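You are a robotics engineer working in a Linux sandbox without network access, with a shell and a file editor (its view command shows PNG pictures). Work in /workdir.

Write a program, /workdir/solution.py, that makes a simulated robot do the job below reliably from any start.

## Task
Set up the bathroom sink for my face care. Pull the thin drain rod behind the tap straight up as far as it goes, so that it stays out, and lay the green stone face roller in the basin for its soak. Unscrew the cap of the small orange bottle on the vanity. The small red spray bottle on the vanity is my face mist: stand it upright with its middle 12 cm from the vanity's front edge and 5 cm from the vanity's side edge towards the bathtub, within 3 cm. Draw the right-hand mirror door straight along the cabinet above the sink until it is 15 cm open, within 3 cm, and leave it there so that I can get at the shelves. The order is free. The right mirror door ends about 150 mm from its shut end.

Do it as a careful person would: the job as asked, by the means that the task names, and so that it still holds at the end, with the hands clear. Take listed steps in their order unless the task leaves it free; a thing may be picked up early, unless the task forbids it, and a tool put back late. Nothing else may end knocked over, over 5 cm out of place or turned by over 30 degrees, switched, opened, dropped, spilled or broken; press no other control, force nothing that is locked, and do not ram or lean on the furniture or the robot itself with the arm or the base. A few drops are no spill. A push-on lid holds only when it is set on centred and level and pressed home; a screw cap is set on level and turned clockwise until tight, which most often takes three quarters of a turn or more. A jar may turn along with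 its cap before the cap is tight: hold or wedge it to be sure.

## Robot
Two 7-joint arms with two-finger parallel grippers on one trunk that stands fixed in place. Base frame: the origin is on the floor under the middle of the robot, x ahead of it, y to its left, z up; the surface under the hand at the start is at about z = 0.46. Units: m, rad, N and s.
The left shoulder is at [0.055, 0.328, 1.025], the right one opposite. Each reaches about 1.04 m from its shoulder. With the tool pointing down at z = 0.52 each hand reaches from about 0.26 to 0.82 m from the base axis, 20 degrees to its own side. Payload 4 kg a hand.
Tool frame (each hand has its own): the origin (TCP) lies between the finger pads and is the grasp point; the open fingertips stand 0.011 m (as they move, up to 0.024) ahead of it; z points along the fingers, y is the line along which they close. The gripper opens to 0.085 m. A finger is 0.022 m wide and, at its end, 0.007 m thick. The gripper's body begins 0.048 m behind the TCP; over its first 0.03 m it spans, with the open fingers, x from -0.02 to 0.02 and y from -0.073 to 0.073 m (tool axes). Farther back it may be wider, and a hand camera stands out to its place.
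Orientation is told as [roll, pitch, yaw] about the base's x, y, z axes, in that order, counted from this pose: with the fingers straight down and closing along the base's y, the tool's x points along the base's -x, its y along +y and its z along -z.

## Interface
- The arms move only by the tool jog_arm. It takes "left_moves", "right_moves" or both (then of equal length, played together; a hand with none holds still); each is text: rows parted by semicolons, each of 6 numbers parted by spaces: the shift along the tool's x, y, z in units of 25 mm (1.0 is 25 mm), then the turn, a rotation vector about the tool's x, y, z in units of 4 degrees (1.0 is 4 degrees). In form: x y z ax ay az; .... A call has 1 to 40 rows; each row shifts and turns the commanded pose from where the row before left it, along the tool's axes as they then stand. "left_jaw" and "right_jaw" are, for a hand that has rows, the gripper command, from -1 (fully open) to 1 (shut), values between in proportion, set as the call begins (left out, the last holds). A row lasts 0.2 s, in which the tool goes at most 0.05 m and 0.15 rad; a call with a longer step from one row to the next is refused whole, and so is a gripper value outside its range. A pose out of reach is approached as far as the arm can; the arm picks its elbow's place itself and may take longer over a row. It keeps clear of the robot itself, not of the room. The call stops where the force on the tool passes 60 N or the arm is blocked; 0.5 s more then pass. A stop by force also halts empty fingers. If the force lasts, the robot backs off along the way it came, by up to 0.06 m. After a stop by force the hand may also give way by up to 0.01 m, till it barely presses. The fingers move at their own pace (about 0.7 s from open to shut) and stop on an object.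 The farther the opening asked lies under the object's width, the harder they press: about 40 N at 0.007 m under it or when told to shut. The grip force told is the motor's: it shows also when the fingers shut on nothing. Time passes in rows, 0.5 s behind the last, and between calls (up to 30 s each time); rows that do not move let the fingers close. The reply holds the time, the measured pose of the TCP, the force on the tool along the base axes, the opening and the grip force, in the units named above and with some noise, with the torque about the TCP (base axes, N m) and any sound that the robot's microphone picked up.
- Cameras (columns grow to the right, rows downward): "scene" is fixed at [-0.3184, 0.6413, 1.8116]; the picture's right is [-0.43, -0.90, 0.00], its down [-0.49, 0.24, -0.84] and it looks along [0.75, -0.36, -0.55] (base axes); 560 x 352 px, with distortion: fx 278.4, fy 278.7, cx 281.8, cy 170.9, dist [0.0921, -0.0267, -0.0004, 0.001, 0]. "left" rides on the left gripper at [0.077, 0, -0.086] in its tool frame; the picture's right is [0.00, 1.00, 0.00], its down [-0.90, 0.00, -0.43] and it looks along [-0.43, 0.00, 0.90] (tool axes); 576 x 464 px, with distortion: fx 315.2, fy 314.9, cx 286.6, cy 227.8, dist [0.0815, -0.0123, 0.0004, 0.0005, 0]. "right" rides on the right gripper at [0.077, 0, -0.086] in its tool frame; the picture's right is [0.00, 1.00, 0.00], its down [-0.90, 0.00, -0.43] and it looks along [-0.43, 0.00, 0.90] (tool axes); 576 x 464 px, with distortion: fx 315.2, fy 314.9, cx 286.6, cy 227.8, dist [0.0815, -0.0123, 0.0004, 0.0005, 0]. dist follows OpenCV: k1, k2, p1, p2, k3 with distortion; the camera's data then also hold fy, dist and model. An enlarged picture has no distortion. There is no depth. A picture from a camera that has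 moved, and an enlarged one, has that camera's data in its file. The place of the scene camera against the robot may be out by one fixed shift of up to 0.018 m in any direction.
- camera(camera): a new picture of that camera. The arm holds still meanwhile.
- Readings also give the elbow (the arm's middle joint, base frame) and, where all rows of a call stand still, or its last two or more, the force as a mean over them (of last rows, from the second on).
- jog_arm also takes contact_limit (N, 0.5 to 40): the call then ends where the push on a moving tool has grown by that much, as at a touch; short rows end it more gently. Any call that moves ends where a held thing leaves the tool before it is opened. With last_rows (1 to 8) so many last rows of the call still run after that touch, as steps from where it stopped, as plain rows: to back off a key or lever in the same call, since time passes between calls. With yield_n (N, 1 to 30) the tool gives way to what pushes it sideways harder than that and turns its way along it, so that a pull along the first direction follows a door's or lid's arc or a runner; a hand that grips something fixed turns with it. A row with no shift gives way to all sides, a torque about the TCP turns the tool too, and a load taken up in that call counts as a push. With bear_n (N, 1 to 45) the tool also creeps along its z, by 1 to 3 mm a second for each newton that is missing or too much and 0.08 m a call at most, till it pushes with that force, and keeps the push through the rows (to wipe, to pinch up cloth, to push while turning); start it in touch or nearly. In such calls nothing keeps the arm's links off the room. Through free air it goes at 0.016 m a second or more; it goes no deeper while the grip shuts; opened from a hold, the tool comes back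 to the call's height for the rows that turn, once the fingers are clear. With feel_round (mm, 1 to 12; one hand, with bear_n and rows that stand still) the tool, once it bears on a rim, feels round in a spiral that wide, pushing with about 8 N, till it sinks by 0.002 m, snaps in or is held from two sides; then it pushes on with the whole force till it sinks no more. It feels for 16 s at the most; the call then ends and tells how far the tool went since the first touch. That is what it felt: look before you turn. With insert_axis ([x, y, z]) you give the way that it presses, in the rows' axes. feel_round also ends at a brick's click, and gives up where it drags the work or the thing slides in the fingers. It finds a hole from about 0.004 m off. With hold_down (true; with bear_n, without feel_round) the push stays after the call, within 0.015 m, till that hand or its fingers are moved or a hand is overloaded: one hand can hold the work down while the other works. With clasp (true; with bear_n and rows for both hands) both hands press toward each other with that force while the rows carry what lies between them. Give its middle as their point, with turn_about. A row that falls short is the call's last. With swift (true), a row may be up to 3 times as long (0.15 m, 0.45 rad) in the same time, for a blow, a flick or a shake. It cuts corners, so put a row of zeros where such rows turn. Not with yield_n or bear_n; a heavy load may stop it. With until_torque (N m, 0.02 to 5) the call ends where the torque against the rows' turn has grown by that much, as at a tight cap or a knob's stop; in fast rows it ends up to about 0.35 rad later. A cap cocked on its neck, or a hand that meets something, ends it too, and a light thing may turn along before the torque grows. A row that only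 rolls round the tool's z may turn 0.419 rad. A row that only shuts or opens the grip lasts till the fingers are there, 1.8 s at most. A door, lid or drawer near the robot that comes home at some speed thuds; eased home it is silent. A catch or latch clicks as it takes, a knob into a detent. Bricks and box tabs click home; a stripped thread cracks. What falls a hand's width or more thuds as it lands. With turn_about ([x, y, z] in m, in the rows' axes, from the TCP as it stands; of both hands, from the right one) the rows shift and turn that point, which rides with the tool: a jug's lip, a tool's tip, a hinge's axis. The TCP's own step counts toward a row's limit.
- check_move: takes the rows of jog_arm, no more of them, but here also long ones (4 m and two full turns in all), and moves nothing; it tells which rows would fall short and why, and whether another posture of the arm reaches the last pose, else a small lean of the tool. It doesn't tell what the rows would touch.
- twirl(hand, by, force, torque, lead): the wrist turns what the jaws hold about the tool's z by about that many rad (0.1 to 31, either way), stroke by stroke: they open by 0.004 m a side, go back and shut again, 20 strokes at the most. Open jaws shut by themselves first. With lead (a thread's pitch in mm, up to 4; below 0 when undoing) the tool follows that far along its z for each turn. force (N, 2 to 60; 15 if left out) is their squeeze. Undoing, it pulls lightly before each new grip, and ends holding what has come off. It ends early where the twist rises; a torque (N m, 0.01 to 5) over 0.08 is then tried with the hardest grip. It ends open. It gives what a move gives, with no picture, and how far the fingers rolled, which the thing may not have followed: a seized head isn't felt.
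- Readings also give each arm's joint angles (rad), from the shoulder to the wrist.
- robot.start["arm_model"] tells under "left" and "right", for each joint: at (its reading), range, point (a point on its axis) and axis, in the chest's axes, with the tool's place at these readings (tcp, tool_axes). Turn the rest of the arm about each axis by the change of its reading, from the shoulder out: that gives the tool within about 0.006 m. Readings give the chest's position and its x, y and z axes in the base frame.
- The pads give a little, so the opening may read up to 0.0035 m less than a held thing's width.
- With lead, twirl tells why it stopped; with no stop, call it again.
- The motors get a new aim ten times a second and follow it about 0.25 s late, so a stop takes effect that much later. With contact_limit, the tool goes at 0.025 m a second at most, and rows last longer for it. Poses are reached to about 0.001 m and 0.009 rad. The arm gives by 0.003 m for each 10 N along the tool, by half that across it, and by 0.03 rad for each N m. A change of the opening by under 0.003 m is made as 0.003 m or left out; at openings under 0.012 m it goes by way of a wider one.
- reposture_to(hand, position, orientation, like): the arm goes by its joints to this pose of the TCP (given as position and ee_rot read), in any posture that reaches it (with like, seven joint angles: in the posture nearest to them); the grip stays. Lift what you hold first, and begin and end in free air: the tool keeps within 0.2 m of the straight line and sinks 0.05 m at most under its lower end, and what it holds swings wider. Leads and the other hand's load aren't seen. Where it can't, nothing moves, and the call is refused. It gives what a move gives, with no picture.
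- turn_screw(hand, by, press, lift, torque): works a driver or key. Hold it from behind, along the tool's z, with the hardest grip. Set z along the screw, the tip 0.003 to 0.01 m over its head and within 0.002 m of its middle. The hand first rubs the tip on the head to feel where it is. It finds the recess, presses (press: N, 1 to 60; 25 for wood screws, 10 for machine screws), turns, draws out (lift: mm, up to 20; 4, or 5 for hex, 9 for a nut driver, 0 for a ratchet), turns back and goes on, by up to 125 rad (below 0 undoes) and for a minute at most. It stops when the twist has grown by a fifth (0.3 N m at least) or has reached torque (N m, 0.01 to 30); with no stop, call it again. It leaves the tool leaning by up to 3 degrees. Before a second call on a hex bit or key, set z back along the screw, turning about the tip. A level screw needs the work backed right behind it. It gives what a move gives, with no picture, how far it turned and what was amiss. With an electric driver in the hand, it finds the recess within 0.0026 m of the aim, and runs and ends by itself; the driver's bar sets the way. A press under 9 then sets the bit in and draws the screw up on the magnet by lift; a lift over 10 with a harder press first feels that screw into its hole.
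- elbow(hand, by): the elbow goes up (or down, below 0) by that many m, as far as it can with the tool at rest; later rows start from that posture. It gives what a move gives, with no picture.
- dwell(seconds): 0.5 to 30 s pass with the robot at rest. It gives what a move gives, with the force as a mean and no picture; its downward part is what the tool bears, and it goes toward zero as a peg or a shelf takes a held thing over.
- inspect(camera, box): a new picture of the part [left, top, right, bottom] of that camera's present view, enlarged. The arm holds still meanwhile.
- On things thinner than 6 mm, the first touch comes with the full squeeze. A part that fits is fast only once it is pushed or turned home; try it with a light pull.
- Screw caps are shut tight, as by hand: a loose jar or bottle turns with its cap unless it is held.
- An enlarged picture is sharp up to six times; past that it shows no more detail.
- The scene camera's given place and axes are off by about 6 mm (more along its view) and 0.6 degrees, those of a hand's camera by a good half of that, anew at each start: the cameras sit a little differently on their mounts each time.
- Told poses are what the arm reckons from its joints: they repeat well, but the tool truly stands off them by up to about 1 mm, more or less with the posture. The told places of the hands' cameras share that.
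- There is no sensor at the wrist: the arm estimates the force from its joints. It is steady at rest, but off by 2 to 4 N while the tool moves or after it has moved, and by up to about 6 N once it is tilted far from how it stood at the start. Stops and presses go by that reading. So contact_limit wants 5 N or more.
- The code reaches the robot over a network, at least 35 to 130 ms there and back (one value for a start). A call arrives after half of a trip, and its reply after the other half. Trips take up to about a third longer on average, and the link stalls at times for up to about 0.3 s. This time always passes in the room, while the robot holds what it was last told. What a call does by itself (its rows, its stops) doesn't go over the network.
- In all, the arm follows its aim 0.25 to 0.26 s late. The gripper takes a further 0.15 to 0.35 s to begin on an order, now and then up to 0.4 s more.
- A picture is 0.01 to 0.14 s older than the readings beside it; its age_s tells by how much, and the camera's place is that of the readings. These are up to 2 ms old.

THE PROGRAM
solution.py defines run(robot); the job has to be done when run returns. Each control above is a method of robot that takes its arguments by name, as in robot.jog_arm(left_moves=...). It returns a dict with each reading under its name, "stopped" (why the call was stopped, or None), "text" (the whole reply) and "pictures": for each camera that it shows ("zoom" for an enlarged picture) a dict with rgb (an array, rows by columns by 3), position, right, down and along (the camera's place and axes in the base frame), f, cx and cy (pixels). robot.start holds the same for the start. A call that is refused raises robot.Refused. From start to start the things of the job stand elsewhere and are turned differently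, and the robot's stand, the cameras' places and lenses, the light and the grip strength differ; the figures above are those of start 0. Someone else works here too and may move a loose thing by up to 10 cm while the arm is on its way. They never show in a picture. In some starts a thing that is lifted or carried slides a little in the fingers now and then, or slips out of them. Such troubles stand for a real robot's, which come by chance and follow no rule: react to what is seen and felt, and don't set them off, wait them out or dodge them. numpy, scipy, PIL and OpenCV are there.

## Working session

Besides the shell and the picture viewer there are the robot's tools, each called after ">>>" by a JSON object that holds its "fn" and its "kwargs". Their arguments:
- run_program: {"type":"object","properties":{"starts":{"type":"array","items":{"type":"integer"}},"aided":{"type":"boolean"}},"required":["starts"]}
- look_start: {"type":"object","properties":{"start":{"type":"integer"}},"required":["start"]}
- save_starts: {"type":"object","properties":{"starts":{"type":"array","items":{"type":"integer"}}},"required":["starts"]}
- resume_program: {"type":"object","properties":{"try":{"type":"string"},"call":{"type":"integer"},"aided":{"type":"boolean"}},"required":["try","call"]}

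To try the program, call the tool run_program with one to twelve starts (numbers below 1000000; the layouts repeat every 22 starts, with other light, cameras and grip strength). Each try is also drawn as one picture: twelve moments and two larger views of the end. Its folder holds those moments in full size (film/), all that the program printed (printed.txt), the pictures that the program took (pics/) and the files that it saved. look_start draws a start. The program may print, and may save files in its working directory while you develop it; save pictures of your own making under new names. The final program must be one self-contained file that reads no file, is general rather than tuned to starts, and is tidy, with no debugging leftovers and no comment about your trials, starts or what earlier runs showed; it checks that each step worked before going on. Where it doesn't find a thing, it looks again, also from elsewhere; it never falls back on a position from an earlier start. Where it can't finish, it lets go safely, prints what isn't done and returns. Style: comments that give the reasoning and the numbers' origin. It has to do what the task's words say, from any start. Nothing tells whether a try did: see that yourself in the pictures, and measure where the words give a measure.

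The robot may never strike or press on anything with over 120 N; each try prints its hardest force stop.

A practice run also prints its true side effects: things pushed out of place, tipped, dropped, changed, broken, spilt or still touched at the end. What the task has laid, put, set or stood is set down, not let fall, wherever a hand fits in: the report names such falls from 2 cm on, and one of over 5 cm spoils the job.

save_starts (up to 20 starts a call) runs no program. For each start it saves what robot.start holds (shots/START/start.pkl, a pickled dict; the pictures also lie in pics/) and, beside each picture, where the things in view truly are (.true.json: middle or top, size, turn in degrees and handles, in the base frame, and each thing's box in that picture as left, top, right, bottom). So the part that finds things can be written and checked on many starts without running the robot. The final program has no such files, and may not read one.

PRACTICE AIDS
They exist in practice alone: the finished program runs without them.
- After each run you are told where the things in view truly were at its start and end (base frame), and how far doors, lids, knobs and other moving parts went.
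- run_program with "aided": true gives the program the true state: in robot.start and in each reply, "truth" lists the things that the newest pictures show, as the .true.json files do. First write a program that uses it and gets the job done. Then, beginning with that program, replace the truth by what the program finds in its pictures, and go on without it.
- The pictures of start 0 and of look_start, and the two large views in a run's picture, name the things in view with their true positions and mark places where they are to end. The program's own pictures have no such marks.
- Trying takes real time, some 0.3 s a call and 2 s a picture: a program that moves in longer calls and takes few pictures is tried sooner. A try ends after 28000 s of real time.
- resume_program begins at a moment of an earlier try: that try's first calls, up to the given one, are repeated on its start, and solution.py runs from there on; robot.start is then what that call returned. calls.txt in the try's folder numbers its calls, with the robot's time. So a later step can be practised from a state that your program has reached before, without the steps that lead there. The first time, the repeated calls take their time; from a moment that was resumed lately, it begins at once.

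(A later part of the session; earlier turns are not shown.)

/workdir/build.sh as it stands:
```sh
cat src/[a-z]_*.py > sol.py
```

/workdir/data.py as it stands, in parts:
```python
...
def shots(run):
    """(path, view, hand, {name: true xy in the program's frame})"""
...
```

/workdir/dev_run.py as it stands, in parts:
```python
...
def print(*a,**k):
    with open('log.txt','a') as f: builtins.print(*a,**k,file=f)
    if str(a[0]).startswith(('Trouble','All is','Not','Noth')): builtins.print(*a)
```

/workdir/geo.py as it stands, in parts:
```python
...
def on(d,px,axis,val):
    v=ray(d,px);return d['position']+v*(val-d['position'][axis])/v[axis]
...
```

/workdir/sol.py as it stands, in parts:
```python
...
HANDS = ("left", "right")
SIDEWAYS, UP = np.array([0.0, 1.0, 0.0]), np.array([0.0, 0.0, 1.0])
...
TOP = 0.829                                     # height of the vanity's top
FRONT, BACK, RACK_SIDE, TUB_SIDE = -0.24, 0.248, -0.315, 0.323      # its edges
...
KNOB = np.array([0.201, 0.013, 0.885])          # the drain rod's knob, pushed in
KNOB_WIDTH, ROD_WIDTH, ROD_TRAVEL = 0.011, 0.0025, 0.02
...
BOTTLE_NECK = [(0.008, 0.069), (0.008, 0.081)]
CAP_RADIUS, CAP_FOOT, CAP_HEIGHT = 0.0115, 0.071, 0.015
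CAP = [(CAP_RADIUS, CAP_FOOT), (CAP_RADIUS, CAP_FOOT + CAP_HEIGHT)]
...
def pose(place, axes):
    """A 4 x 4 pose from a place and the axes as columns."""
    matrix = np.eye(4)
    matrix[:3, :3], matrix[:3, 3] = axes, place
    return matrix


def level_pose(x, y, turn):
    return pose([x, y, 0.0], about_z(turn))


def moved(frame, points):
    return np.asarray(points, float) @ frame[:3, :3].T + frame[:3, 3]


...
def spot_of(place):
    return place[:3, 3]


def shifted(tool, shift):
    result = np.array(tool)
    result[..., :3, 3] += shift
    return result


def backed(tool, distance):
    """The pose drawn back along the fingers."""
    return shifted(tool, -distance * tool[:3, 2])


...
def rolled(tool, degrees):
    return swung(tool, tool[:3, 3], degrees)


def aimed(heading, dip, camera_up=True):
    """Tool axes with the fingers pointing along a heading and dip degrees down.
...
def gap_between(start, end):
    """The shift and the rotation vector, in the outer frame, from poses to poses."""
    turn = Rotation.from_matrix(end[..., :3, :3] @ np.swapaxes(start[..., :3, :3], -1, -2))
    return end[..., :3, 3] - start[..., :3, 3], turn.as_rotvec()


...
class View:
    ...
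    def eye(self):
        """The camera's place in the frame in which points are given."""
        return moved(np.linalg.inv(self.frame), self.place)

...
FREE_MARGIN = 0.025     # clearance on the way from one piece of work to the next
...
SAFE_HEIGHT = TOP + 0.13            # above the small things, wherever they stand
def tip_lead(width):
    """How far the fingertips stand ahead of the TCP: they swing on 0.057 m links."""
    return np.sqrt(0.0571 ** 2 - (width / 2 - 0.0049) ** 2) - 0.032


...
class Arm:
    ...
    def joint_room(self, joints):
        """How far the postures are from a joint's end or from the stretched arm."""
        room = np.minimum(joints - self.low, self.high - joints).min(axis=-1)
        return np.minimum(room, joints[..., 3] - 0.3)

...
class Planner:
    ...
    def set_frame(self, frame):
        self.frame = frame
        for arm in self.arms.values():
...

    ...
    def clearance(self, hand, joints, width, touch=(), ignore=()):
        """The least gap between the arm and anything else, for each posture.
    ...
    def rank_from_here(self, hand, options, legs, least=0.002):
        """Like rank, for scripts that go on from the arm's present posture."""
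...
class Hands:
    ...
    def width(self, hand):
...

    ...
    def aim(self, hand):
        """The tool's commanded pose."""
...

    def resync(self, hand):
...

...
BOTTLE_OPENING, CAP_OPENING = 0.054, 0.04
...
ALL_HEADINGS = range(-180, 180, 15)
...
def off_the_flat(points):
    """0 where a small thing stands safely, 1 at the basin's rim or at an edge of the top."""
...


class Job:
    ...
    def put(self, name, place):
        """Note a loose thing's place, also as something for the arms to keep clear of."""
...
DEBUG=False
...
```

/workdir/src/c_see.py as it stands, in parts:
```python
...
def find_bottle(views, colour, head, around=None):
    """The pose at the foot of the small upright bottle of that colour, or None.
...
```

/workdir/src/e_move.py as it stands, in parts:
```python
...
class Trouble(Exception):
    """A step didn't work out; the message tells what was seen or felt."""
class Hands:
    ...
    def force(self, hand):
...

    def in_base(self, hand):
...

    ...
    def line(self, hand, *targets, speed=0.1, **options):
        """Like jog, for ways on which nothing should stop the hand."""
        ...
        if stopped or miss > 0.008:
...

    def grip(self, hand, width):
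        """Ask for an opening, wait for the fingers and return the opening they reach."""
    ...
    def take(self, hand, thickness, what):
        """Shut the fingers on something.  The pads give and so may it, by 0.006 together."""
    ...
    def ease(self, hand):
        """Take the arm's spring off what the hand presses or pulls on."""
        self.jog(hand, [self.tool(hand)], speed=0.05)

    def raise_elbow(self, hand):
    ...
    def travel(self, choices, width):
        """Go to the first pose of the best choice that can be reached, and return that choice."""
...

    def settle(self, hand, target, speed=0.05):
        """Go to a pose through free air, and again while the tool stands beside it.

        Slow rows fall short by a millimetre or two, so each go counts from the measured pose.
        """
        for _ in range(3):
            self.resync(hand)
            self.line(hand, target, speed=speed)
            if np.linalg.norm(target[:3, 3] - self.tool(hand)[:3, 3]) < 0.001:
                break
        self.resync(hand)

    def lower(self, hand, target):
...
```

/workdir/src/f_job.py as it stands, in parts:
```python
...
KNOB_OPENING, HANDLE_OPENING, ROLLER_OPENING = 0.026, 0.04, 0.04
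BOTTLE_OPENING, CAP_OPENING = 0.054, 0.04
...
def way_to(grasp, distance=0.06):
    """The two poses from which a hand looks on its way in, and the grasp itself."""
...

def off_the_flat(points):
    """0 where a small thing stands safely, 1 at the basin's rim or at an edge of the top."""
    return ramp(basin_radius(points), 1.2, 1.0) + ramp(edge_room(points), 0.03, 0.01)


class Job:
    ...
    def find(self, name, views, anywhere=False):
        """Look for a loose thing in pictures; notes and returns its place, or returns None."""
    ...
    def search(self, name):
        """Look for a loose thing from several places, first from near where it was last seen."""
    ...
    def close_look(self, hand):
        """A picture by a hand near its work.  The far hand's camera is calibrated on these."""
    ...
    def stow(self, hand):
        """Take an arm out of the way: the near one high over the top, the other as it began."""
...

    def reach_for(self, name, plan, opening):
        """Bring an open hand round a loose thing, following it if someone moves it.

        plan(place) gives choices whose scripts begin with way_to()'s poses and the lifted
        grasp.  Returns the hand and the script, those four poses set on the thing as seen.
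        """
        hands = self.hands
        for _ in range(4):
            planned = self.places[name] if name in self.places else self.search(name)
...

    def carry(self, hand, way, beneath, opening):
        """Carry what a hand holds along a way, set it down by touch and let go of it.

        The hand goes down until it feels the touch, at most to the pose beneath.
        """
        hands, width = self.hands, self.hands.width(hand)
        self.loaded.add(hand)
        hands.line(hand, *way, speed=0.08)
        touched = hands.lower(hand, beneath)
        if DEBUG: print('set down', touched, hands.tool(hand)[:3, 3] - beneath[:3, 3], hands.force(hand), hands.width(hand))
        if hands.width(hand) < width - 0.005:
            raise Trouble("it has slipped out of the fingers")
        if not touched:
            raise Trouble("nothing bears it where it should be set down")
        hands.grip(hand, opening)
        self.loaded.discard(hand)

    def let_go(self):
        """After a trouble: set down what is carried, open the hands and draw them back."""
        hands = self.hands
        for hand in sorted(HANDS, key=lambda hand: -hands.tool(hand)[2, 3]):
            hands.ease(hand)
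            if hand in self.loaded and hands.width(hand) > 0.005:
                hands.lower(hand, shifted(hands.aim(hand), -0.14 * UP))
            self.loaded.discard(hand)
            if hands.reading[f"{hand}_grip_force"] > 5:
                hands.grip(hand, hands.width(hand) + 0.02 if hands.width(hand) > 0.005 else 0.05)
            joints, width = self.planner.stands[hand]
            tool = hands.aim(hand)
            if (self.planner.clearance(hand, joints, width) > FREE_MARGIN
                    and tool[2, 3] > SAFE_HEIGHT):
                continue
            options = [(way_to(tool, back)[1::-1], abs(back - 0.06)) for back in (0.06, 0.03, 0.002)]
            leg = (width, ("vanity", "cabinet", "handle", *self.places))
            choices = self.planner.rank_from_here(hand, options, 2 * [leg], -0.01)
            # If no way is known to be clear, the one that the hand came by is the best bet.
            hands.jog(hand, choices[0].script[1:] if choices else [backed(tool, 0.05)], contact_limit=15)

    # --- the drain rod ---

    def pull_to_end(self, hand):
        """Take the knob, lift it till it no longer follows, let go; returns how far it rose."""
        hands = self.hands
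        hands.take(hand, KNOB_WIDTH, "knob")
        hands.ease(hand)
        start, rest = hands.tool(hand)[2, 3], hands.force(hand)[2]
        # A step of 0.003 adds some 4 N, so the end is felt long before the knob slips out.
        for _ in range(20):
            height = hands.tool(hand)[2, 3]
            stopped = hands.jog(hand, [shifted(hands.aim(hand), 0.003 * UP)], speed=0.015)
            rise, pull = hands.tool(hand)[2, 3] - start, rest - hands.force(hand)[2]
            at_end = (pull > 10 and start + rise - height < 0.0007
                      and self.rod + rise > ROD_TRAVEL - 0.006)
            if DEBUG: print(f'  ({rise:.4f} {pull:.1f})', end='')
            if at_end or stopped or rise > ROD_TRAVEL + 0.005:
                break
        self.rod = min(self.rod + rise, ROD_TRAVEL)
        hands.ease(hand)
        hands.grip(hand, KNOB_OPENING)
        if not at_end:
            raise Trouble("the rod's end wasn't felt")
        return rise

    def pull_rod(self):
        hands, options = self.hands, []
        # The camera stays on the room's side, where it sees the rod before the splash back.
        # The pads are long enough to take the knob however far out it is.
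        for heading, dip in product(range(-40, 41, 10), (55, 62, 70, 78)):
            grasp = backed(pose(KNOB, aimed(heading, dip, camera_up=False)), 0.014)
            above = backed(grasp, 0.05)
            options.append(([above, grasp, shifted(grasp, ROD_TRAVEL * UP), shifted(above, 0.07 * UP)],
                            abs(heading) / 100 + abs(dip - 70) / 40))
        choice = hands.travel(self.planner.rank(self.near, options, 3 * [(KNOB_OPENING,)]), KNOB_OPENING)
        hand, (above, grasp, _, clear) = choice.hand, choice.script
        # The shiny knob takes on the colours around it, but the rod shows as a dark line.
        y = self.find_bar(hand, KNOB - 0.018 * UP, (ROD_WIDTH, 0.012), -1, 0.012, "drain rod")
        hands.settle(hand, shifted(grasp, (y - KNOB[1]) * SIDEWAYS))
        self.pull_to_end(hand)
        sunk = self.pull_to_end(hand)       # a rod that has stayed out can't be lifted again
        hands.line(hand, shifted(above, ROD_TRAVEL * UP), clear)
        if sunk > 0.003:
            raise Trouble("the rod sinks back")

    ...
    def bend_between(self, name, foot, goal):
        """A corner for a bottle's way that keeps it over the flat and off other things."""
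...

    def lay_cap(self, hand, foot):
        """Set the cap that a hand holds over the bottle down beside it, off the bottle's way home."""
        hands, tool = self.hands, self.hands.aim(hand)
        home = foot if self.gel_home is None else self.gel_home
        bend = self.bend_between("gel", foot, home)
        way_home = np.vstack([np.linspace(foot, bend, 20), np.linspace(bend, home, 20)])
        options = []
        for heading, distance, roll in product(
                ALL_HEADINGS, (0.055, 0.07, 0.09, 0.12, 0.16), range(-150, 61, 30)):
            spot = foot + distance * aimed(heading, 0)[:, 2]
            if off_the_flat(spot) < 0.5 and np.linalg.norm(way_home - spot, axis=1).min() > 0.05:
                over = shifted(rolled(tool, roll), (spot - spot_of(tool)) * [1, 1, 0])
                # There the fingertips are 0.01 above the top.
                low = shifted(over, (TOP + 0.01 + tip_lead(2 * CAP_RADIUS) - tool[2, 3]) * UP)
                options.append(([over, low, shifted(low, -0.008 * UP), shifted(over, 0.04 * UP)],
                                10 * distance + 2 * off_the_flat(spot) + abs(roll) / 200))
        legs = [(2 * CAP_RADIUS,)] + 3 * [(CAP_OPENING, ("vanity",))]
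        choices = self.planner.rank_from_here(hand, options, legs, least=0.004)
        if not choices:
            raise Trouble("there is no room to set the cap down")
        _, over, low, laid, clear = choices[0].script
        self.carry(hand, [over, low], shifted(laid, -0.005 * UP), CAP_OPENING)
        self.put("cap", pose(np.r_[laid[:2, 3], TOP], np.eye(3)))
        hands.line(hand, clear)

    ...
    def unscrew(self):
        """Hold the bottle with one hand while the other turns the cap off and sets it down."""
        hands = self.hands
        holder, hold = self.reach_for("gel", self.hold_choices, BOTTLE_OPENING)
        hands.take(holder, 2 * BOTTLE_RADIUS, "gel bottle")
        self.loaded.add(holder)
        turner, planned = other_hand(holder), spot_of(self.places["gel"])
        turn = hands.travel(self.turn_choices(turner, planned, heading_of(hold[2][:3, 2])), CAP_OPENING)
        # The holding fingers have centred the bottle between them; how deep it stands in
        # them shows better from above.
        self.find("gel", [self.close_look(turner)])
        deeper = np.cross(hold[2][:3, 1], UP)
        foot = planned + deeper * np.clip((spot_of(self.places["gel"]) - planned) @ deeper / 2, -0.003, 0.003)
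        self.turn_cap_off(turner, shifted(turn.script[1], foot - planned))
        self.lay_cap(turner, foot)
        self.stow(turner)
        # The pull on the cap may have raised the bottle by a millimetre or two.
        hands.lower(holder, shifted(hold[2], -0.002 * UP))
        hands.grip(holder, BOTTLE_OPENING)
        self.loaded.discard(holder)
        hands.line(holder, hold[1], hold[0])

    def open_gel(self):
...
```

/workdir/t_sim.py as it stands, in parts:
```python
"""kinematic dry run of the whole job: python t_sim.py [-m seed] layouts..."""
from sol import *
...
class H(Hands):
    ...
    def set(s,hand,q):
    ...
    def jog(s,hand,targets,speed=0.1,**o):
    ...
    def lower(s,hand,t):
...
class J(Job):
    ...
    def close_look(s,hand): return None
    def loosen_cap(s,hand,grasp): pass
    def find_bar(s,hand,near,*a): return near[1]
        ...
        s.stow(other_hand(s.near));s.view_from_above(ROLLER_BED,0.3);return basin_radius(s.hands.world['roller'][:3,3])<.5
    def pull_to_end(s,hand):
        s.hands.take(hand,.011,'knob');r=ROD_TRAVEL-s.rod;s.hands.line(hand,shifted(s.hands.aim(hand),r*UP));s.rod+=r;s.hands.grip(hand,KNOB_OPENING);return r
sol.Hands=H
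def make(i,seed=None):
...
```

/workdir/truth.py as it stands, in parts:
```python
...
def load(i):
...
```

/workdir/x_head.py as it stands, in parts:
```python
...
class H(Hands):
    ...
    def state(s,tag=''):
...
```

```bash
cd /workdir; ls runs/036_start13; cat > t_cap13.py <<'EOF'
from t_sim import *
import pickle
st=pickle.load(open('runs/036_start13/state.pkl','rb'))
j=make(13);P=j.planner;P.set_frame(level_pose(0.5995,0.4303,-0.0034));H=j.hands
for h in HANDS:
    H.reading[f'{h}_grip_width']=st[f'{h}_grip_width'];H.set(h,np.array(st[f'{h}_joint angles']));H.resync(h)
    print(h,P.stands[h],H.tool(h)[:3,3],P.arms[h].joint_room(P.stands[h][0]))
foot=np.array([-0.2236,-0.2966,TOP]);j.put('gel',pose(foot,np.eye(3)))
H.jog('right',[shifted(H.aim('right'),0.02*UP)])
q=P.stands['right'][0];print(q,P.arms['right'].low,P.arms['right'].high,P.clearance('right',q,0.023))
tool=H.aim('right')
for heading,distance in product(ALL_HEADINGS,(0.055,0.07,0.09,0.12,0.16)):
    spot=foot+distance*aimed(heading,0)[:,2]
    if off_the_flat(spot)<0.5:
        res=''
        for roll in range(-150,61,30):
            over=shifted(rolled(tool,roll),(spot-spot_of(tool))*[1,1,0])
            low=shifted(over,(TOP+0.01+tip_lead(2*CAP_RADIUS)-tool[2,3])*UP)
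            s=[over,low,shifted(low,-0.008*UP),shifted(over,0.04*UP)];legs=[(2*CAP_RADIUS,)]+3*[(CAP_OPENING,('vanity',))]
            res+=str(max([0]+[k for k in range(1,5) if P.rank_from_here('right',[(s[:k],0)],legs[:k],0.004)]))
        print(heading,distance,res)
EOF
sh build.sh; python t_cap13.py
```

```text
calls.txt
film
film.png
printed.txt
solution.py
state.pkl
left (array([-0.424,  1.103, -0.421,  1.716, -0.627,  1.354,  2.611]), 0.0324) [-0.218 -0.287  0.872] 0.44333
right (array([ 0.59 ,  0.827, -0.81 ,  1.225,  0.585,  1.323,  0.724]), 0.0223) [-0.224 -0.297  0.929] 0.7190400000000001
[ 0.593  0.809 -0.818  1.189  0.572  1.37   0.738] [-3.054 -2.199 -3.054  0.035 -3.054 -2.042 -3.054] [3.054 2.199 3.054 2.531 3.054 2.042 3.054] [0.01]
15 0.055 00011110
15 0.07 00011110
15 0.09 00011111
15 0.12 00011111
15 0.16 00000000
30 0.055 00011100
30 0.07 00001100
30 0.09 00000100
30 0.12 00000100
30 0.16 00000000
45 0.055 00000000
45 0.07 00000000
45 0.09 00000000
45 0.12 00000000
60 0.055 00000000
60 0.07 00000000
60 0.09 00000000
60 0.12 00000000
60 0.16 00000000
75 0.055 00100000
75 0.07 00000000
75 0.09 00000000
75 0.12 00000000
75 0.16 00000000
```

```bash
cd /workdir && cp -r src src_034 && python - <<'EOF'
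import re
def sub(path, old, new):
    s=open(path).read(); assert s.count(old)==1,(path,old[:60],s.count(old)); open(path,'w').write(s.replace(old,new))
E='src/e_move.py';F='src/f_job.py'
sub(E,'''        """Take the arm's spring off what the hand presses or pulls on."""
        self.jog(hand, [self.tool(hand)], speed=0.05)
''','''        """Take the arm's spring off what the hand presses or pulls on, and count anew from there.

        The arm gives by 0.001 a newton at most; lag beyond that is the joints' friction.
        """
        aim, most = self.aim(hand), 0.001 * self.force(hand)
        lag = np.clip(spot_of(self.tool(hand)) - spot_of(aim), most.clip(max=0), most.clip(min=0))
        self.jog(hand, [shifted(aim, lag)], speed=0.05)
        self.aims[hand][:3, 3] = spot_of(self.in_base(hand))
''')
sub(E,'''    def settle(self, hand, target, speed=0.05):
        """Go to a pose through free air, and again while the tool stands beside it.

        Slow rows fall short by a millimetre or two, so each go counts from the measured pose.
        """
        for _ in range(3):
            self.resync(hand)
            self.line(hand, target, speed=speed)
            if np.linalg.norm(target[:3, 3] - self.tool(hand)[:3, 3]) < 0.001:
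                break
        self.resync(hand)
''','''    def settle(self, hand, target):
        """Go to a pose through free air, and on by what friction leaves the tool short of it."""
        self.line(hand, target, speed=0.05)
        for _ in range(2):
            miss = spot_of(target) - spot_of(self.tool(hand))
            if np.linalg.norm(miss) > 0.001:
                self.jog(hand, [shifted(self.aim(hand), miss)], speed=0.05)
''')
# rod
sub(F,'''    def pull_to_end(self, hand):
        """Take the knob, lift it till it no longer follows, let go; returns how far it rose."""
        hands = self.hands
        hands.take(hand, KNOB_WIDTH, "knob")
''','''    def pull_to_end(self, hand, grasp):
        """Take the knob, lift it till it no longer follows, let go; returns how far it rose."""
        hands = self.hands
        hands.settle(hand, grasp)
        hands.take(hand, KNOB_WIDTH, "knob")
''')
sub(F,'''        hands.ease(hand)
        hands.grip(hand, KNOB_OPENING)
        if not at_end:''','''        # The rod slides under a newton or two, so the pull stays on it till the fingers are off.
        hands.grip(hand, KNOB_OPENING)
        if not at_end:''')
sub(F,'''        hands.settle(hand, shifted(grasp, (y - KNOB[1]) * SIDEWAYS))
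        self.pull_to_end(hand)
        sunk = self.pull_to_end(hand)       # a rod that has stayed out can't be lifted again
''','''        grasp = shifted(grasp, (y - KNOB[1]) * SIDEWAYS)
        self.pull_to_end(hand, grasp)
        # A rod that has stayed out can't be lifted again.
        sunk = self.pull_to_end(hand, shifted(grasp, 0.6 * ROD_TRAVEL * UP))
''')
s=open(F).read()
a=s.index('    def reach_for(');b=s.index('    def carry(self')
s=s[:a]+'''    def close_in(self, name, choice, wary):
        """Go from a choice's first pose to its grasp, with a look before each step.

        Returns the script, set on the thing as seen; or None, with the hand drawn back,
        if the thing has been moved.  Close up the fingers may hide it: only a wary hand
        gives up there for not seeing it.
        """
        hands, hand, script = self.hands, choice.hand, choice.script.copy()
        planned = place = self.places[name]
        way_out = [hands.aim(hand)]
        for step, back in enumerate((0.06, 0.04, 0.02, 0.0, None)):
            far, view = step < 2, self.close_look(hand)
            seen = {other: self.find(other, [view]) for other in list(self.places)
                    if other == name or far and other != "cap"}[name]
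            if seen is None and (far or wary):
                break
            if seen is not None and not lie_alike(seen, planned if far else place):
                break
            if far:
                place = seen
                script[:4] = place @ np.linalg.inv(planned) @ choice.script[:4]
                if not self.planner.rank_from_here(
                        hand, [(script[step + 1:], 0.0)], choice.legs[step:], 0.0):
                    break
            self.put(name, place)
            if back is None:
                hands.settle(hand, script[2])
                return script
            way_out.insert(0, hands.aim(hand))
            if hands.jog(hand, [backed(script[2], back)], contact_limit=15 if step else None):
                break
        if DEBUG: print('   BACK OUT', name, step, seen is None)
        hands.line(hand, *way_out)
        if seen is None:
            self.search(name)
        return None

    def reach_for(self, name, plan, opening):
        """Bring an open hand round a loose thing, following it if someone moves it.

        plan(place) gives choices whose scripts begin with way_to()'s poses and the lifted
        grasp.  Returns the hand and the script, those four poses set on the thing as seen.
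        """
        for count in range(5):
            place = self.places[name] if name in self.places else self.search(name)
            choice = self.hands.travel(plan(place), opening)
            script = self.close_in(name, choice, wary=not count)
            if script is not None:
                return choice.hand, script
        raise Trouble(f"the {name} isn't found twice in the same place")

'''+s[b:]
open(F,'w').write(s)
sub(F,'''def off_the_flat(points):''','''def lie_alike(place, other):
    """Whether two sightings agree, to within what an open hand has to spare."""
    shift, turn = gap_between(place, other)
    return np.linalg.norm(shift) < 0.01 and np.linalg.norm(turn) < 0.15


def off_the_flat(points):''')
EOF
grep -n "way_to(" src/f_job.py; grep -n "contact_limit" src/*.py; cat data.py; cat t_bot.py | head -60
```

```text
28:def way_to(grasp, distance=0.06):
219:        plan(place) gives choices whose scripts begin with way_to()'s poses and the lifted
262:            options = [(way_to(tool, back)[1::-1], abs(back - 0.06)) for back in (0.06, 0.03, 0.002)]
390:                options.append(([*way_to(grasp, 0.07), *carried, shifted(carried[-1], -0.018 * UP)],
443:            options.append(([*way_to(grasp), *lifted, *way_to(stood)[::-1]],
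497:        options = [(way_to(bottle_grasp(foot, heading, 14)), 0.0) for heading in ALL_HEADINGS]
src/e_move.py:189:        return self.jog(hand, [target], speed=0.01, contact_limit=5) is not None
src/f_job.py:208:            if hands.jog(hand, [backed(script[2], back)], contact_limit=15 if step else None):
src/f_job.py:266:            hands.jog(hand, choices[0].script[1:] if choices else [backed(tool, 0.05)], contact_limit=15)
src/f_job.py:599:                and not hands.jog(hand, [shifted(seat, 0.02 * UP)], speed=0.01, contact_limit=8)
"""labelled hand pictures from aided runs"""
import re,glob,json,numpy as np
from PIL import Image
import sol,truth
from sol import *
def nums(s): return np.array([float(x) for x in re.findall(r'-?\d+\.?\d*(?:e-?\d+)?',s)])
def view(path):
    d=json.load(open(path[:-4]+'.json'));d['rgb']=np.array(Image.open(path).convert('RGB'));return View(d)
def tframe(i):
    t,s=truth.load(i%22);o,R,a=truth.frame(t);return pose(o,R)
def shots(run):
    """(path, view, hand, {name: true xy in the program's frame})"""
    i=int(re.search(r'start(\d+)',run).group(1));TF=tframe(i)
    L=open(run+'/printed.txt').read().split('\n')
    v=[l for l in L if l.startswith('vanity')][0];n=nums(v);F=level_pose(*n[:3])
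    times=[float(l.split()[1]) for l in open(run+'/calls.txt') if l.rstrip().endswith('camera')]
    pics=sorted(p for p in glob.glob(run+'/pics/*.png') if '/000_' not in p)
    near=re.search(r'_(left|right)\.',pics[0]).group(1);mounts={near:n[3:9],other_hand(near):np.zeros(6)};best=0.55
    for l in L:
        if l.startswith('mount '+other_hand(near)):
            m=nums(l)
            if m[6]>best and (abs(m[:6])<3*MOUNT_SPREAD).all(): best=m[6];mounts[other_hand(near)]=m[:6]
    known={'mist':[],'gel':[]}
    for l in L:
        m=re.match(r'\s+seen (mist|gel) \[(.*?)\] err mm \[(.*?)\] t (.*)',l)
        if m: known[m.group(1)].append((float(m.group(4)),nums(m.group(2))[:2]-nums(m.group(3))/1000))
    out=[]
    for p,t in zip(pics,times):
        V=view(p);hand=re.search(r'_(left|right)\.',p).group(1);V.frame=F;V.mount=mounts[hand];lab={}
        for name,k in known.items():
            a=[x for tt,x in k if tt<=t+0.3] or [x for tt,x in k][:1];b=[x for tt,x in k if tt>=t-0.3] or a[-1:]
            if a and np.linalg.norm(a[-1]-b[0])<0.004: lab[name]=a[-1]
        if 'start14' in run and '015' in run and t>560: lab.pop('gel',None)
        out.append((p,V,hand,lab))
    return out
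from data import *
import sys,pickle,os
runs=sys.argv[1:] or ['runs/014_start3','runs/015_start1','runs/015_start6','runs/015_start11','runs/015_start14']
sol.DEBUG=1;ms=[];bad=[];n=0;errs=[];miss=[]
for r in runs:
    last={}
    for p,V,hand,lab in shots(r):
        for name,xy in lab.items():
            foot=np.r_[xy,TOP];px=V.pixels(round_points(foot,BOTTLE_BODY));col=BOTTLE_COLOURS[name]
            inview=(px>0).all() and (px<[576,464]).all() and V.looks_down_on(foot)
            cam=moved(np.linalg.inv(V.frame),V.place);dist=np.linalg.norm(cam-foot-0.03*UP)
            key=(name,tuple(cam.round(2)))
            if key in last: continue
            last[key]=1
            f=find_bottle([V],col,SPRAY_HEAD if name=='mist' else BOTTLE_NECK if ('start11' in r and '015' in r and int(p.split('/')[-1][:3])>200) or ('014' in r and 0) else CAP);ms.append(sol.find_bottle.match)
            e=None if f is None else (f[:2,3]-xy)*1000
            if f is None and not inview: continue
            n+=1
            if e is not None: errs.append((dist,np.linalg.norm(e)))
            if e is None or np.linalg.norm(e)>2+10*dist:
                print(p[5:],name,'dist %.2f'%dist,None if e is None else e.round(1),'inview',inview)
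                im=(V.rgb*255).astype(np.uint8).copy();c=px.mean(0).clip(0,[575,463]).astype(int)
                if f is not None:
                    q=V.pixels(round_points(f[:3,3],BOTTLE_BODY))
                    if np.linalg.norm(e)>40: c=q.mean(0).clip(0,[575,463]).astype(int)
                    cv2.polylines(im,[cv2.convexHull(q.astype(np.int32))],True,(0,0,255),1)
                cv2.polylines(im,[cv2.convexHull(px.astype(np.int32))],True,(0,255,0),1)
                h=int(max(40,np.ptp(px,axis=0).max()*0.8));h=min(h,200)
                im=cv2.copyMakeBorder(im,h,h,h,h,0)[c[1]:c[1]+2*h,c[0]:c[0]+2*h];im=cv2.resize(im,(220,220),interpolation=cv2.INTER_CUBIC)
                cv2.putText(im,p[9:].replace('/pics/',' ')[5:-4],(2,12),0,0.4,(0,255,255));bad.append(im)
errs=np.array(errs);print(n,'cases',len(errs),'found; close (<0.25) err pct',np.percentile(errs[errs[:,0]<0.25,1],[50,90,100]).round(1),'far',np.percentile(errs[errs[:,0]>=0.25,1],[50,90,100]).round(1))
import geo
if bad: geo.show(bad[:42],7)
print('match pct',np.percentile([m for m in ms if m],[0,5,25,50]).round(2))
```

```bash
cd /workdir && python - <<'EOF'
def sub(path, old, new):
    s=open(path).read(); assert s.count(old)==1,(path,old[:60],s.count(old)); open(path,'w').write(s.replace(old,new))
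F='src/f_job.py'
sub(F,"contact_limit=15 if step else None","contact_limit=15")
sub(F,"[*way_to(grasp, 0.07), *carried","[*way_to(grasp), *carried")
s=open(F).read()
a=s.index('    def let_go(self)');b=s.index('    # --- the drain rod')
s=s[:a]+'''    def withdraw(self, hand):
        """Draw an open hand back along its fingers and then up, by the clearest way there is."""
        tool = self.hands.aim(hand)
        options = [(way_to(tool, back)[1::-1], abs(back - 0.06))
                   for back in (0.002, 0.03, 0.06, 0.1, 0.14)]
        legs = 2 * [(self.hands.width(hand), ("vanity", "cabinet", "handle", *self.places))]
        choices = (self.planner.rank_from_here(hand, options, legs)
                   or self.planner.rank_from_here(hand, options, legs, least=-0.01))
        # If no way is known to be clear, the one that the hand came by is the best bet.
        self.hands.jog(hand, choices[0].script[1:] if choices else [backed(tool, 0.05)],
                       contact_limit=15)

    def let_go(self):
        """After a trouble: set down what is carried, open the hands and draw them back."""
        hands = self.hands
        for hand in sorted(HANDS, key=lambda hand: -hands.tool(hand)[2, 3]):
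            hands.ease(hand)
            if hand in self.loaded and hands.width(hand) > 0.005:
                hands.lower(hand, shifted(hands.aim(hand), -0.14 * UP))
            self.loaded.discard(hand)
            if hands.reading[f"{hand}_grip_force"] > 5:
                hands.grip(hand, hands.width(hand) + 0.02 if hands.width(hand) > 0.005 else 0.05)
            if (self.planner.clearance(hand, *self.planner.stands[hand]) < FREE_MARGIN
                    or hands.tool(hand)[2, 3] < SAFE_HEIGHT):
                self.withdraw(hand)

'''+s[b:]
a=s.index('    def lay_cap(self');b=s.index('    def loosen_cap(')
s=s[:a]+'''    def cap_choices(self, hand, foot):
        """Ways to set the cap that a hand holds down beside the bottle, off the bottle's way home."""
        tool = self.hands.aim(hand)
        home = foot if self.gel_home is None else self.gel_home
        bend = self.bend_between("gel", foot, home)
        way_home = np.vstack([np.linspace(foot, bend, 20), np.linspace(bend, home, 20)])
        options = []
        for heading, distance, roll in product(
                ALL_HEADINGS, (0.055, 0.07, 0.09, 0.12, 0.16), range(-150, 61, 30)):
            spot = foot + distance * aimed(heading, 0)[:, 2]
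            if off_the_flat(spot) < 0.5 and np.linalg.norm(way_home - spot, axis=1).min() > 0.05:
                over = shifted(rolled(tool, roll), (spot - spot_of(tool)) * [1, 1, 0])
                # There the fingertips are 0.01 above the top.
                low = shifted(over, (TOP + 0.01 + tip_lead(2 * CAP_RADIUS) - tool[2, 3]) * UP)
                options.append(([over, low, shifted(low, -0.008 * UP), shifted(over, 0.04 * UP)],
                                10 * distance + 2 * off_the_flat(spot) + abs(roll) / 200))
        legs = [(2 * CAP_RADIUS,)] + 3 * [(CAP_OPENING, ("vanity",))]
        return self.planner.rank_from_here(hand, options, legs, least=0.004)

    def lay_cap(self, choices):
        if not choices:
            raise Trouble("there is no room to set the cap down")
        hand, (_, over, low, laid, clear) = choices[0].hand, choices[0].script
        self.heads["gel"] = BOTTLE_NECK
        self.carry(hand, [over, low], shifted(laid, -0.005 * UP), CAP_OPENING)
        self.put("cap", pose(np.r_[laid[:2, 3], TOP], np.eye(3)))
        self.hands.line(hand, clear)
        self.stow(hand)

    def leave_bottle(self, hand, grasp):
        # The pull on the cap may have raised the bottle by a millimetre or two.
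        self.hands.lower(hand, shifted(grasp, -0.002 * UP))
        self.hands.grip(hand, BOTTLE_OPENING)
        self.loaded.discard(hand)
        self.withdraw(hand)
        self.stow(hand)

'''+s[b:]
open(F,'w').write(s)
sub(F,'''                self.loaded.add(hand)
                self.heads["gel"] = BOTTLE_NECK
                return''','''                self.loaded.add(hand)
                return''')
sub(F,'''        self.lay_cap(turner, foot)
        self.stow(turner)
        # The pull on the cap may have raised the bottle by a millimetre or two.
        hands.lower(holder, shifted(hold[2], -0.002 * UP))
        hands.grip(holder, BOTTLE_OPENING)
        self.loaded.discard(holder)
        hands.line(holder, hold[1], hold[0])
''','''        choices = self.cap_choices(turner, foot)
        if choices:
            self.lay_cap(choices)
            self.leave_bottle(holder, hold[2])
        else:       # in a corner the holding hand may cover all of the top that is free
            self.leave_bottle(holder, hold[2])
            self.lay_cap(self.cap_choices(turner, foot))
''')
sub('data.py',"L=open(run+'/printed.txt').read().split('\\n')","import os;L=open(run+('/log.txt' if os.path.exists(run+'/log.txt') else '/printed.txt')).read().split('\\n')")
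sub('t_sim.py',"    def pull_to_end(s,hand):\n","    def pull_to_end(s,hand,grasp):\n        s.hands.line(hand,grasp)\n")
sub('t_sim.py',"r=ROD_TRAVEL-s.rod;","r=ROD_TRAVEL-s.rod;")
EOF
sh build.sh; cat > t_neck.py <<'EOF'
from data import *
import sys
sol.DEBUG=2
for r in sys.argv[1:]:
    S=shots(r)
    for p,V,hand,lab in S[-7:]:
        print(p,V.eye.round(2))
        for head in (CAP,BOTTLE_NECK): find_bottle([V],'orange',head)
EOF
python t_neck.py runs/034_start{7,9,13,14} runs/031_start{2,6} 2>&1 | cut -c1-150
```

```text
runs/034_start7/pics/296_left.png [-0.06 -0.    1.31]
   bottle orange [-0.208 -0.139  0.829] [0.06 0.56 0.8  0.21]
   bottle orange [-0.219 -0.134  0.829] [0.12 0.5  0.54 0.05]
   bottle orange [-0.201 -0.132  0.829] [0.06 0.06 0.96 0.73]
   bottle orange [-0.205 -0.123  0.829] [0.36 0.06 0.54 0.76]
runs/034_start7/pics/302_left.png [-0.06 -0.    1.31]
   bottle orange [-0.205 -0.137  0.829] [0.   0.76 0.81 0.28]
   bottle orange [-0.211 -0.131  0.829] [0.25 0.59 0.61 0.22]
   bottle orange [-0.198 -0.131  0.829] [0.01 0.39 0.9  0.81]
   bottle orange [-0.2   -0.122  0.829] [0.39 0.29 0.59 0.88]
runs/034_start7/pics/315_left.png [-0.21 -0.09  1.08]
   bottle orange [-0.198 -0.136  0.829] [0.05 0.76 0.89 0.37]
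   bottle orange [-0.193 -0.133  0.829] [0.29 0.42 0.69 0.42]
   bottle orange [-0.209 -0.136  0.829] [0.28 0.43 0.42 0.31]
   bottle orange [-0.199 -0.132  0.829] [0.01 0.1  0.92 0.35]
   bottle orange [-0.196 -0.129  0.829] [0.17 0.03 0.69 0.53]
   bottle orange [-0.207 -0.128  0.829] [0.29 0.04 0.4  0.65]
runs/034_start7/pics/317_left.png [-0.21 -0.09  1.04]
   bottle orange [-0.198 -0.136  0.829] [0.08 0.77 0.89 0.36]
   bottle orange [-0.188 -0.135  0.829] [0.27 0.66 0.5  0.26]
   bottle orange [-0.212 -0.138  0.829] [0.21 0.46 0.41 0.19]
   bottle orange [-0.198 -0.131  0.829] [0.   0.08 0.93 0.5 ]
   bottle orange [-0.196 -0.127  0.829] [0.2  0.01 0.64 0.7 ]
   bottle orange [-0.208 -0.126  0.829] [0.29 0.02 0.37 0.7 ]
runs/034_start7/pics/328_left.png [-0.06 -0.26  1.09]
   bottle orange [-0.046 -0.303  0.829] [0.14 0.99 0.91 0.54]
   bottle orange [-0.046 -0.301  0.829] [0.08 0.83 0.94 0.64]
   bottle orange [-0.055 -0.31   0.829] [0.22 0.74 0.6  0.25]
   bottle orange [-0.046 -0.298  0.829] [0.04 0.36 0.98 0.79]
   bottle orange [-0.046 -0.3    0.829] [0.04 0.63 0.92 0.79]
   bottle orange [-0.052 -0.296  0.829] [0.35 0.08 0.68 0.89]
runs/034_start7/pics/333_left.png [-0.09  0.19  1.23]
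runs/034_start7/pics/336_left.png [-0.06 -0.    1.31]
   bottle orange [-0.046 -0.303  0.829] [0.   0.84 0.9  0.46]
   bottle orange [-0.117  0.256  0.829] [0.02 0.05 0.34 0.01]
   bottle orange [-0.038 -0.305  0.829] [0.36 0.65 0.7  0.27]
   bottle orange [-0.047 -0.297  0.829] [0.02 0.7  0.95 0.92]
   bottle orange [-0.114  0.242  0.829] [0.02 0.   0.13 0.33]
   bottle orange [-0.039 -0.295  0.829] [0.46 0.58 0.68 0.74]
runs/034_start9/pics/221_left.png [-0.06 -0.    1.31]
   bottle orange [-0.199 -0.195  0.829] [0.03 0.79 0.87 0.56]
   bottle orange [-0.116  0.258  0.829] [0.02 0.04 0.18 0.  ]
   bottle orange [-0.197 -0.19   0.829] [0.08 0.69 0.91 0.95]
   bottle orange [-0.109  0.245  0.829] [0.04 0.   0.09 0.16]
runs/034_start9/pics/227_left.png [-0.06 -0.    1.31]
   bottle orange [-0.115  0.26   0.829] [0.02 0.05 0.26 0.  ]
   bottle orange [-0.112  0.244  0.829] [0.04 0.   0.14 0.22]
runs/034_start9/pics/237_left.png [-0.24 -0.18  1.08]
   bottle orange [-0.194 -0.194  0.829] [0.1  0.99 0.86 0.56]
   bottle orange [-0.195 -0.201  0.829] [0.26 0.76 0.74 0.46]
   bottle orange [-0.19  -0.18   0.829] [0.29 0.56 0.59 0.26]
   bottle orange [-0.2   -0.192  0.829] [0.01 0.14 0.93 0.99]
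   bottle orange [-0.203 -0.195  0.829] [0.19 0.13 0.78 0.99]
   bottle orange [-0.203 -0.185  0.829] [0.36 0.06 0.56 0.99]
runs/034_start9/pics/239_left.png [-0.24 -0.18  1.04]
   bottle orange [-0.194 -0.194  0.829] [0.11 0.94 0.88 0.46]
   bottle orange [-0.195 -0.204  0.829] [0.28 0.72 0.68 0.26]
   bottle orange [-0.19  -0.185  0.829] [0.31 0.65 0.67 0.29]
   bottle orange [-0.201 -0.192  0.829] [0.01 0.23 0.93 0.95]
   bottle orange [-0.204 -0.195  0.829] [0.26 0.15 0.71 0.98]
   bottle orange [-0.202 -0.187  0.829] [0.27 0.13 0.71 0.98]
runs/034_start9/pics/249_left.png [-0.11 -0.26  1.09]
   bottle orange [-0.061 -0.271  0.829] [0.07 0.96 0.9  0.66]
   bottle orange [-0.062 -0.275  0.829] [0.18 0.9  0.84 0.59]
   bottle orange [-0.066 -0.269  0.829] [0.01 0.56 0.95 0.99]
   bottle orange [-0.067 -0.27   0.829] [0.07 0.44 0.93 0.99]
runs/034_start9/pics/253_left.png [-0.08  0.19  1.23]
   bottle orange [0.152 0.209 0.829] [0.   0.43 0.35 0.04]
runs/034_start9/pics/256_left.png [-0.06 -0.    1.31]
   bottle orange [-0.064 -0.273  0.829] [0.01 0.88 0.9  0.49]
   bottle orange [-0.065 -0.279  0.829] [0.01 0.92 0.79 0.28]
   bottle orange [-0.065 -0.267  0.829] [0.04 0.75 0.93 0.94]
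   bottle orange [-0.064 -0.279  0.829] [0.01 0.91 0.72 0.41]
runs/034_start13/pics/123_left.png [-0.06 -0.    1.31]
   bottle orange [-0.223 -0.296  0.829] [0.03 0.69 0.97 0.04]
   bottle orange [-0.215 -0.281  0.829] [0.36 0.27 0.9  0.68]
runs/034_start13/pics/129_left.png [-0.16 -0.18  1.06]
   bottle orange [-0.223 -0.296  0.829] [0.03 0.66 0.98 0.03]
   bottle orange [-0.214 -0.299  0.829] [0.29 0.52 0.6  0.12]
   bottle orange [-0.216 -0.286  0.829] [0.25 0.3  0.86 0.46]
   bottle orange [-0.208 -0.284  0.829] [0.37 0.11 0.66 0.78]
runs/034_start13/pics/131_left.png [-0.16 -0.18  0.98]
   bottle orange [-0.223 -0.295  0.829] [0.04 0.73 0.98 0.01]
   bottle orange [-0.222 -0.295  0.829] [0.04 0.73 0.98 0.01]
   bottle orange [-0.213 -0.296  0.829] [0.38 0.53 0.69 0.1 ]
   bottle orange [-0.219 -0.289  0.829] [0.11 0.61 0.93 0.18]
   bottle orange [-0.221 -0.292  0.829] [0.05 0.67 0.95 0.07]
   bottle orange [-0.208 -0.284  0.829] [0.4  0.37 0.7  0.53]
runs/034_start13/pics/142_right.png [-0.18 -0.23  1.09]
   bottle orange [-0.226 -0.297  0.829] [0.01 0.42 0.95 0.01]
   bottle orange [-0.217 -0.3    0.829] [0.21 0.27 0.43 0.16]
   bottle orange [-0.232 -0.291  0.829] [0.26 0.33 0.51 0.16]
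   bottle orange [-0.224 -0.294  0.829] [0.04 0.28 0.79 0.03]
   bottle orange [-0.214 -0.289  0.829] [0.21 0.04 0.37 0.63]
   bottle orange [-0.224 -0.284  0.829] [0.2  0.06 0.44 0.6 ]
runs/034_start13/pics/165_left.png [-0.18 -0.23  0.97]
   bottle orange [-0.223 -0.296  0.829] [0.   0.58 0.88 0.01]
   bottle orange [-0.223 -0.297  0.829] [0.   0.58 0.88 0.  ]
   bottle orange [-0.23  -0.289  0.829] [0.25 0.47 0.57 0.08]
   bottle orange [-0.22  -0.291  0.829] [0.01 0.56 0.72 0.18]
   bottle orange [-0.22  -0.29   0.829] [0.01 0.55 0.71 0.2 ]
   bottle orange [-0.215 -0.276  0.829] [0.16 0.18 0.46 0.73]
runs/034_start13/pics/213_left.png [-0.08  0.19  1.23]
   bottle orange [0.154 0.211 0.829] [0.   0.18 0.23 0.01]
runs/034_start13/pics/215_left.png [-0.06 -0.    1.31]
   bottle orange [-0.223 -0.296  0.829] [0.01 0.71 0.95 0.04]
   bottle orange [-0.213 -0.298  0.829] [0.3  0.55 0.63 0.12]
   bottle orange [-0.112  0.259  0.829] [0.05 0.12 0.35 0.02]
   bottle orange [-0.217 -0.285  0.829] [0.3  0.44 0.93 0.48]
   bottle orange [-0.206 -0.283  0.829] [0.41 0.27 0.64 0.81]
   bottle orange [-0.109  0.243  0.829] [0.04 0.   0.21 0.36]
runs/034_start14/pics/311_right.png [-0.06 -0.    1.31]
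   bottle orange [-0.208 -0.197  0.829] [0.01 0.45 0.72 0.21]
   bottle orange [-0.201 -0.189  0.829] [0.05 0.03 0.84 0.77]
runs/034_start14/pics/324_right.png [-0.06 -0.    1.31]
   bottle orange [-0.201 -0.193  0.829] [0.02 0.79 0.79 0.43]
   bottle orange [-0.118  0.259  0.829] [0.01 0.07 0.23 0.  ]
   bottle orange [-0.199 -0.187  0.829] [0.03 0.58 0.83 0.9 ]
   bottle orange [-0.116  0.244  0.829] [0.03 0.   0.15 0.19]
runs/034_start14/pics/329_right.png [-0.12 -0.05  0.99]
   bottle orange [-0.201 -0.191  0.829] [0.01 0.92 0.92 0.44]
   bottle orange [-0.212 -0.208  0.829] [0.01 0.99 0.73 0.14]
   bottle orange [-0.201 -0.191  0.829] [0.01 0.91 0.93 0.45]
   bottle orange [-0.199 -0.187  0.829] [0.05 0.83 0.94 0.85]
   bottle orange [-0.212 -0.208  0.829] [0.01 0.99 0.72 0.24]
   bottle orange [-0.197 -0.185  0.829] [0.1  0.76 0.95 0.9 ]
runs/034_start14/pics/333_right.png [-0.12 -0.05  0.95]
   bottle orange [-0.201 -0.191  0.829] [0.   0.93 0.93 0.46]
   bottle orange [-0.228 -0.238  0.829] [0.   0.97 0.7  0.04]
   bottle orange [-0.201 -0.191  0.829] [0.01 0.93 0.93 0.46]
   bottle orange [-0.199 -0.187  0.829] [0.02 0.87 0.95 0.91]
   bottle orange [-0.228 -0.238  0.829] [0.   0.97 0.7  0.12]
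   bottle orange [-0.2   -0.19   0.829] [0.02 0.91 0.94 0.88]
runs/034_start14/pics/343_right.png [ 0.04 -0.11  0.99]
   bottle orange [-0.044 -0.259  0.829] [0.01 0.91 0.93 0.44]
   bottle orange [-0.051 -0.272  0.829] [0.02 0.99 0.77 0.22]
   bottle orange [-0.043 -0.259  0.829] [0.01 0.91 0.92 0.45]
   bottle orange [-0.041 -0.254  0.829] [0.05 0.82 0.94 0.86]
   bottle orange [-0.051 -0.272  0.829] [0.02 0.99 0.76 0.39]
   bottle orange [-0.041 -0.255  0.829] [0.04 0.82 0.94 0.86]
runs/034_start14/pics/348_right.png [-0.08  0.19  1.23]
runs/034_start14/pics/350_right.png [-0.06 -0.    1.31]
   bottle orange [-0.041 -0.26   0.829] [0.03 0.84 0.84 0.52]
   bottle orange [-0.042 -0.268  0.829] [0.   0.89 0.73 0.27]
   bottle orange [-0.043 -0.255  0.829] [0.03 0.66 0.9  0.97]
   bottle orange [-0.042 -0.267  0.829] [0.   0.87 0.67 0.4 ]
runs/031_start2/pics/337_right.png [-0.22 -0.27  1.06]
   bottle orange [-0.08  -0.271  0.829] [0.   0.7  0.94 0.01]
   bottle orange [-0.079 -0.212  0.829] [0.01 0.2  0.29 0.03]
   bottle orange [-0.079 -0.211  0.829] [0.01 0.21 0.29 0.02]
   bottle orange [-0.091 -0.271  0.829] [0.15 0.37 0.88 0.36]
   bottle orange [-0.09  -0.222  0.829] [0.   0.08 0.26 0.31]
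   bottle orange [-0.087 -0.222  0.829] [0.   0.11 0.26 0.25]
runs/031_start2/pics/339_right.png [-0.21 -0.27  0.98]
   bottle orange [-0.082 -0.271  0.829] [0.   0.78 0.95 0.05]
   bottle orange [ 0.138 -0.17   0.829] [0.22 0.48 0.56 0.21]
   bottle orange [-0.08  -0.271  0.829] [0.   0.81 0.92 0.  ]
   bottle orange [-0.09  -0.271  0.829] [0.07 0.6  0.93 0.3 ]
   bottle orange [ 0.113 -0.179  0.829] [0.24 0.34 0.7  0.56]
   bottle orange [-0.08  -0.271  0.829] [0.   0.81 0.85 0.  ]
runs/031_start2/pics/346_left.png [-0.01 -0.27  1.08]
   bottle orange [-0.085 -0.272  0.829] [0.01 0.6  0.82 0.01]
   bottle orange [-0.075 -0.265  0.829] [0.23 0.28 0.56 0.3 ]
   bottle orange [-0.077 -0.296  0.829] [0.1  0.2  0.25 0.04]
   bottle orange [-0.074 -0.272  0.829] [0.13 0.32 0.7  0.26]
   bottle orange [-0.069 -0.267  0.829] [0.17 0.2  0.45 0.64]
   bottle orange [-0.065 -0.277  0.829] [0.24 0.22 0.47 0.6 ]
runs/031_start2/pics/356_right.png [-0.16 -0.27  0.97]
   bottle orange [-0.081 -0.272  0.829] [0.06 0.31 0.85 0.04]
   bottle orange [-0.083 -0.264  0.829] [0.3  0.31 0.56 0.08]
   bottle orange [-0.081 -0.272  0.829] [0.06 0.31 0.86 0.04]
   bottle orange [-0.082 -0.272  0.829] [0.05 0.32 0.77 0.02]
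   bottle orange [-0.094 -0.268  0.829] [0.18 0.36 0.36 0.44]
   bottle orange [-0.082 -0.272  0.829] [0.04 0.32 0.76 0.02]
runs/031_start2/pics/377_left.png [-0.06 -0.    1.31]
   bottle orange [-0.088 -0.283  0.829] [0.03 0.43 0.71 0.17]
   bottle orange [-0.09  -0.287  0.829] [0.03 0.5  0.63 0.1 ]
   bottle orange [-0.086 -0.269  0.829] [0.09 0.28 0.8  0.79]
   bottle orange [-0.088 -0.284  0.829] [0.02 0.44 0.61 0.22]
runs/031_start2/pics/390_left.png [-0.08  0.19  1.23]
runs/031_start2/pics/392_left.png [-0.06  0.    1.31]
   bottle orange [-0.082 -0.274  0.829] [0.03 0.87 0.69 0.47]
   bottle orange [-0.083 -0.284  0.829] [0.02 0.85 0.62 0.21]
   bottle orange [-0.083 -0.269  0.829] [0.05 0.72 0.76 0.87]
   bottle orange [-0.084 -0.284  0.829] [0.01 0.86 0.54 0.33]
runs/031_start6/pics/355_right.png [-0.18 -0.33  1.07]
   bottle orange [-0.093 -0.235  0.829] [0.   0.63 0.93 0.02]
   bottle orange [-0.089 -0.244  0.829] [0.29 0.51 0.59 0.14]
   bottle orange [-0.101 -0.229  0.829] [0.27 0.42 0.55 0.11]
   bottle orange [-0.101 -0.244  0.829] [0.17 0.31 0.8  0.47]
   bottle orange [-0.103 -0.253  0.829] [0.22 0.11 0.62 0.81]
   bottle orange [-0.11  -0.243  0.829] [0.31 0.14 0.57 0.76]
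runs/031_start6/pics/357_right.png [-0.18 -0.33  0.98]
   bottle orange [-0.095 -0.236  0.829] [0.01 0.72 0.95 0.09]
   bottle orange [-0.092 -0.233  0.829] [0.   0.76 0.92 0.01]
   bottle orange [-0.102 -0.233  0.829] [0.43 0.51 0.73 0.12]
   bottle orange [-0.097 -0.238  0.829] [0.01 0.66 0.95 0.19]
   bottle orange [-0.092 -0.233  0.829] [0.   0.76 0.87 0.  ]
   bottle orange [-0.106 -0.239  0.829] [0.42 0.46 0.69 0.41]
runs/031_start6/pics/365_left.png [-0.04 -0.18  1.08]
   bottle orange [-0.095 -0.235  0.829] [0.01 0.9  0.93 0.04]
   bottle orange [-0.081 -0.234  0.829] [0.36 0.39 0.64 0.41]
   bottle orange [-0.096 -0.225  0.829] [0.28 0.51 0.56 0.25]
   bottle orange [-0.084 -0.227  0.829] [0.16 0.2  0.79 0.62]
   bottle orange [-0.078 -0.228  0.829] [0.24 0.08 0.61 0.83]
   bottle orange [-0.088 -0.221  0.829] [0.25 0.19 0.56 0.74]
runs/031_start6/pics/374_right.png [-0.15 -0.29  0.97]
   bottle orange [-0.096 -0.237  0.829] [0.   0.46 0.8  0.03]
   bottle orange [-0.09  -0.243  0.829] [0.15 0.46 0.56 0.05]
   bottle orange [-0.097 -0.239  0.829] [0.   0.43 0.73 0.04]
   bottle orange [-0.104 -0.25   0.829] [0.07 0.17 0.47 0.56]
   bottle orange [ 0.146 -0.173  0.829] [0.   0.19 0.32 0.06]
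runs/031_start6/pics/397_left.png [-0.06  0.    1.31]
   bottle orange [-0.117  0.261  0.829] [0.01 0.08 0.25 0.  ]
   bottle orange [-0.116  0.246  0.829] [0.03 0.   0.19 0.16]
runs/031_start6/pics/410_left.png [-0.08  0.19  1.23]
   bottle orange [0.15  0.205 0.829] [0.   0.24 0.26 0.01]
runs/031_start6/pics/412_left.png [-0.06 -0.    1.31]
   bottle orange [-0.118  0.26   0.829] [0.01 0.07 0.24 0.  ]
   bottle orange [-0.114  0.246  0.829] [0.03 0.   0.16 0.18]
```

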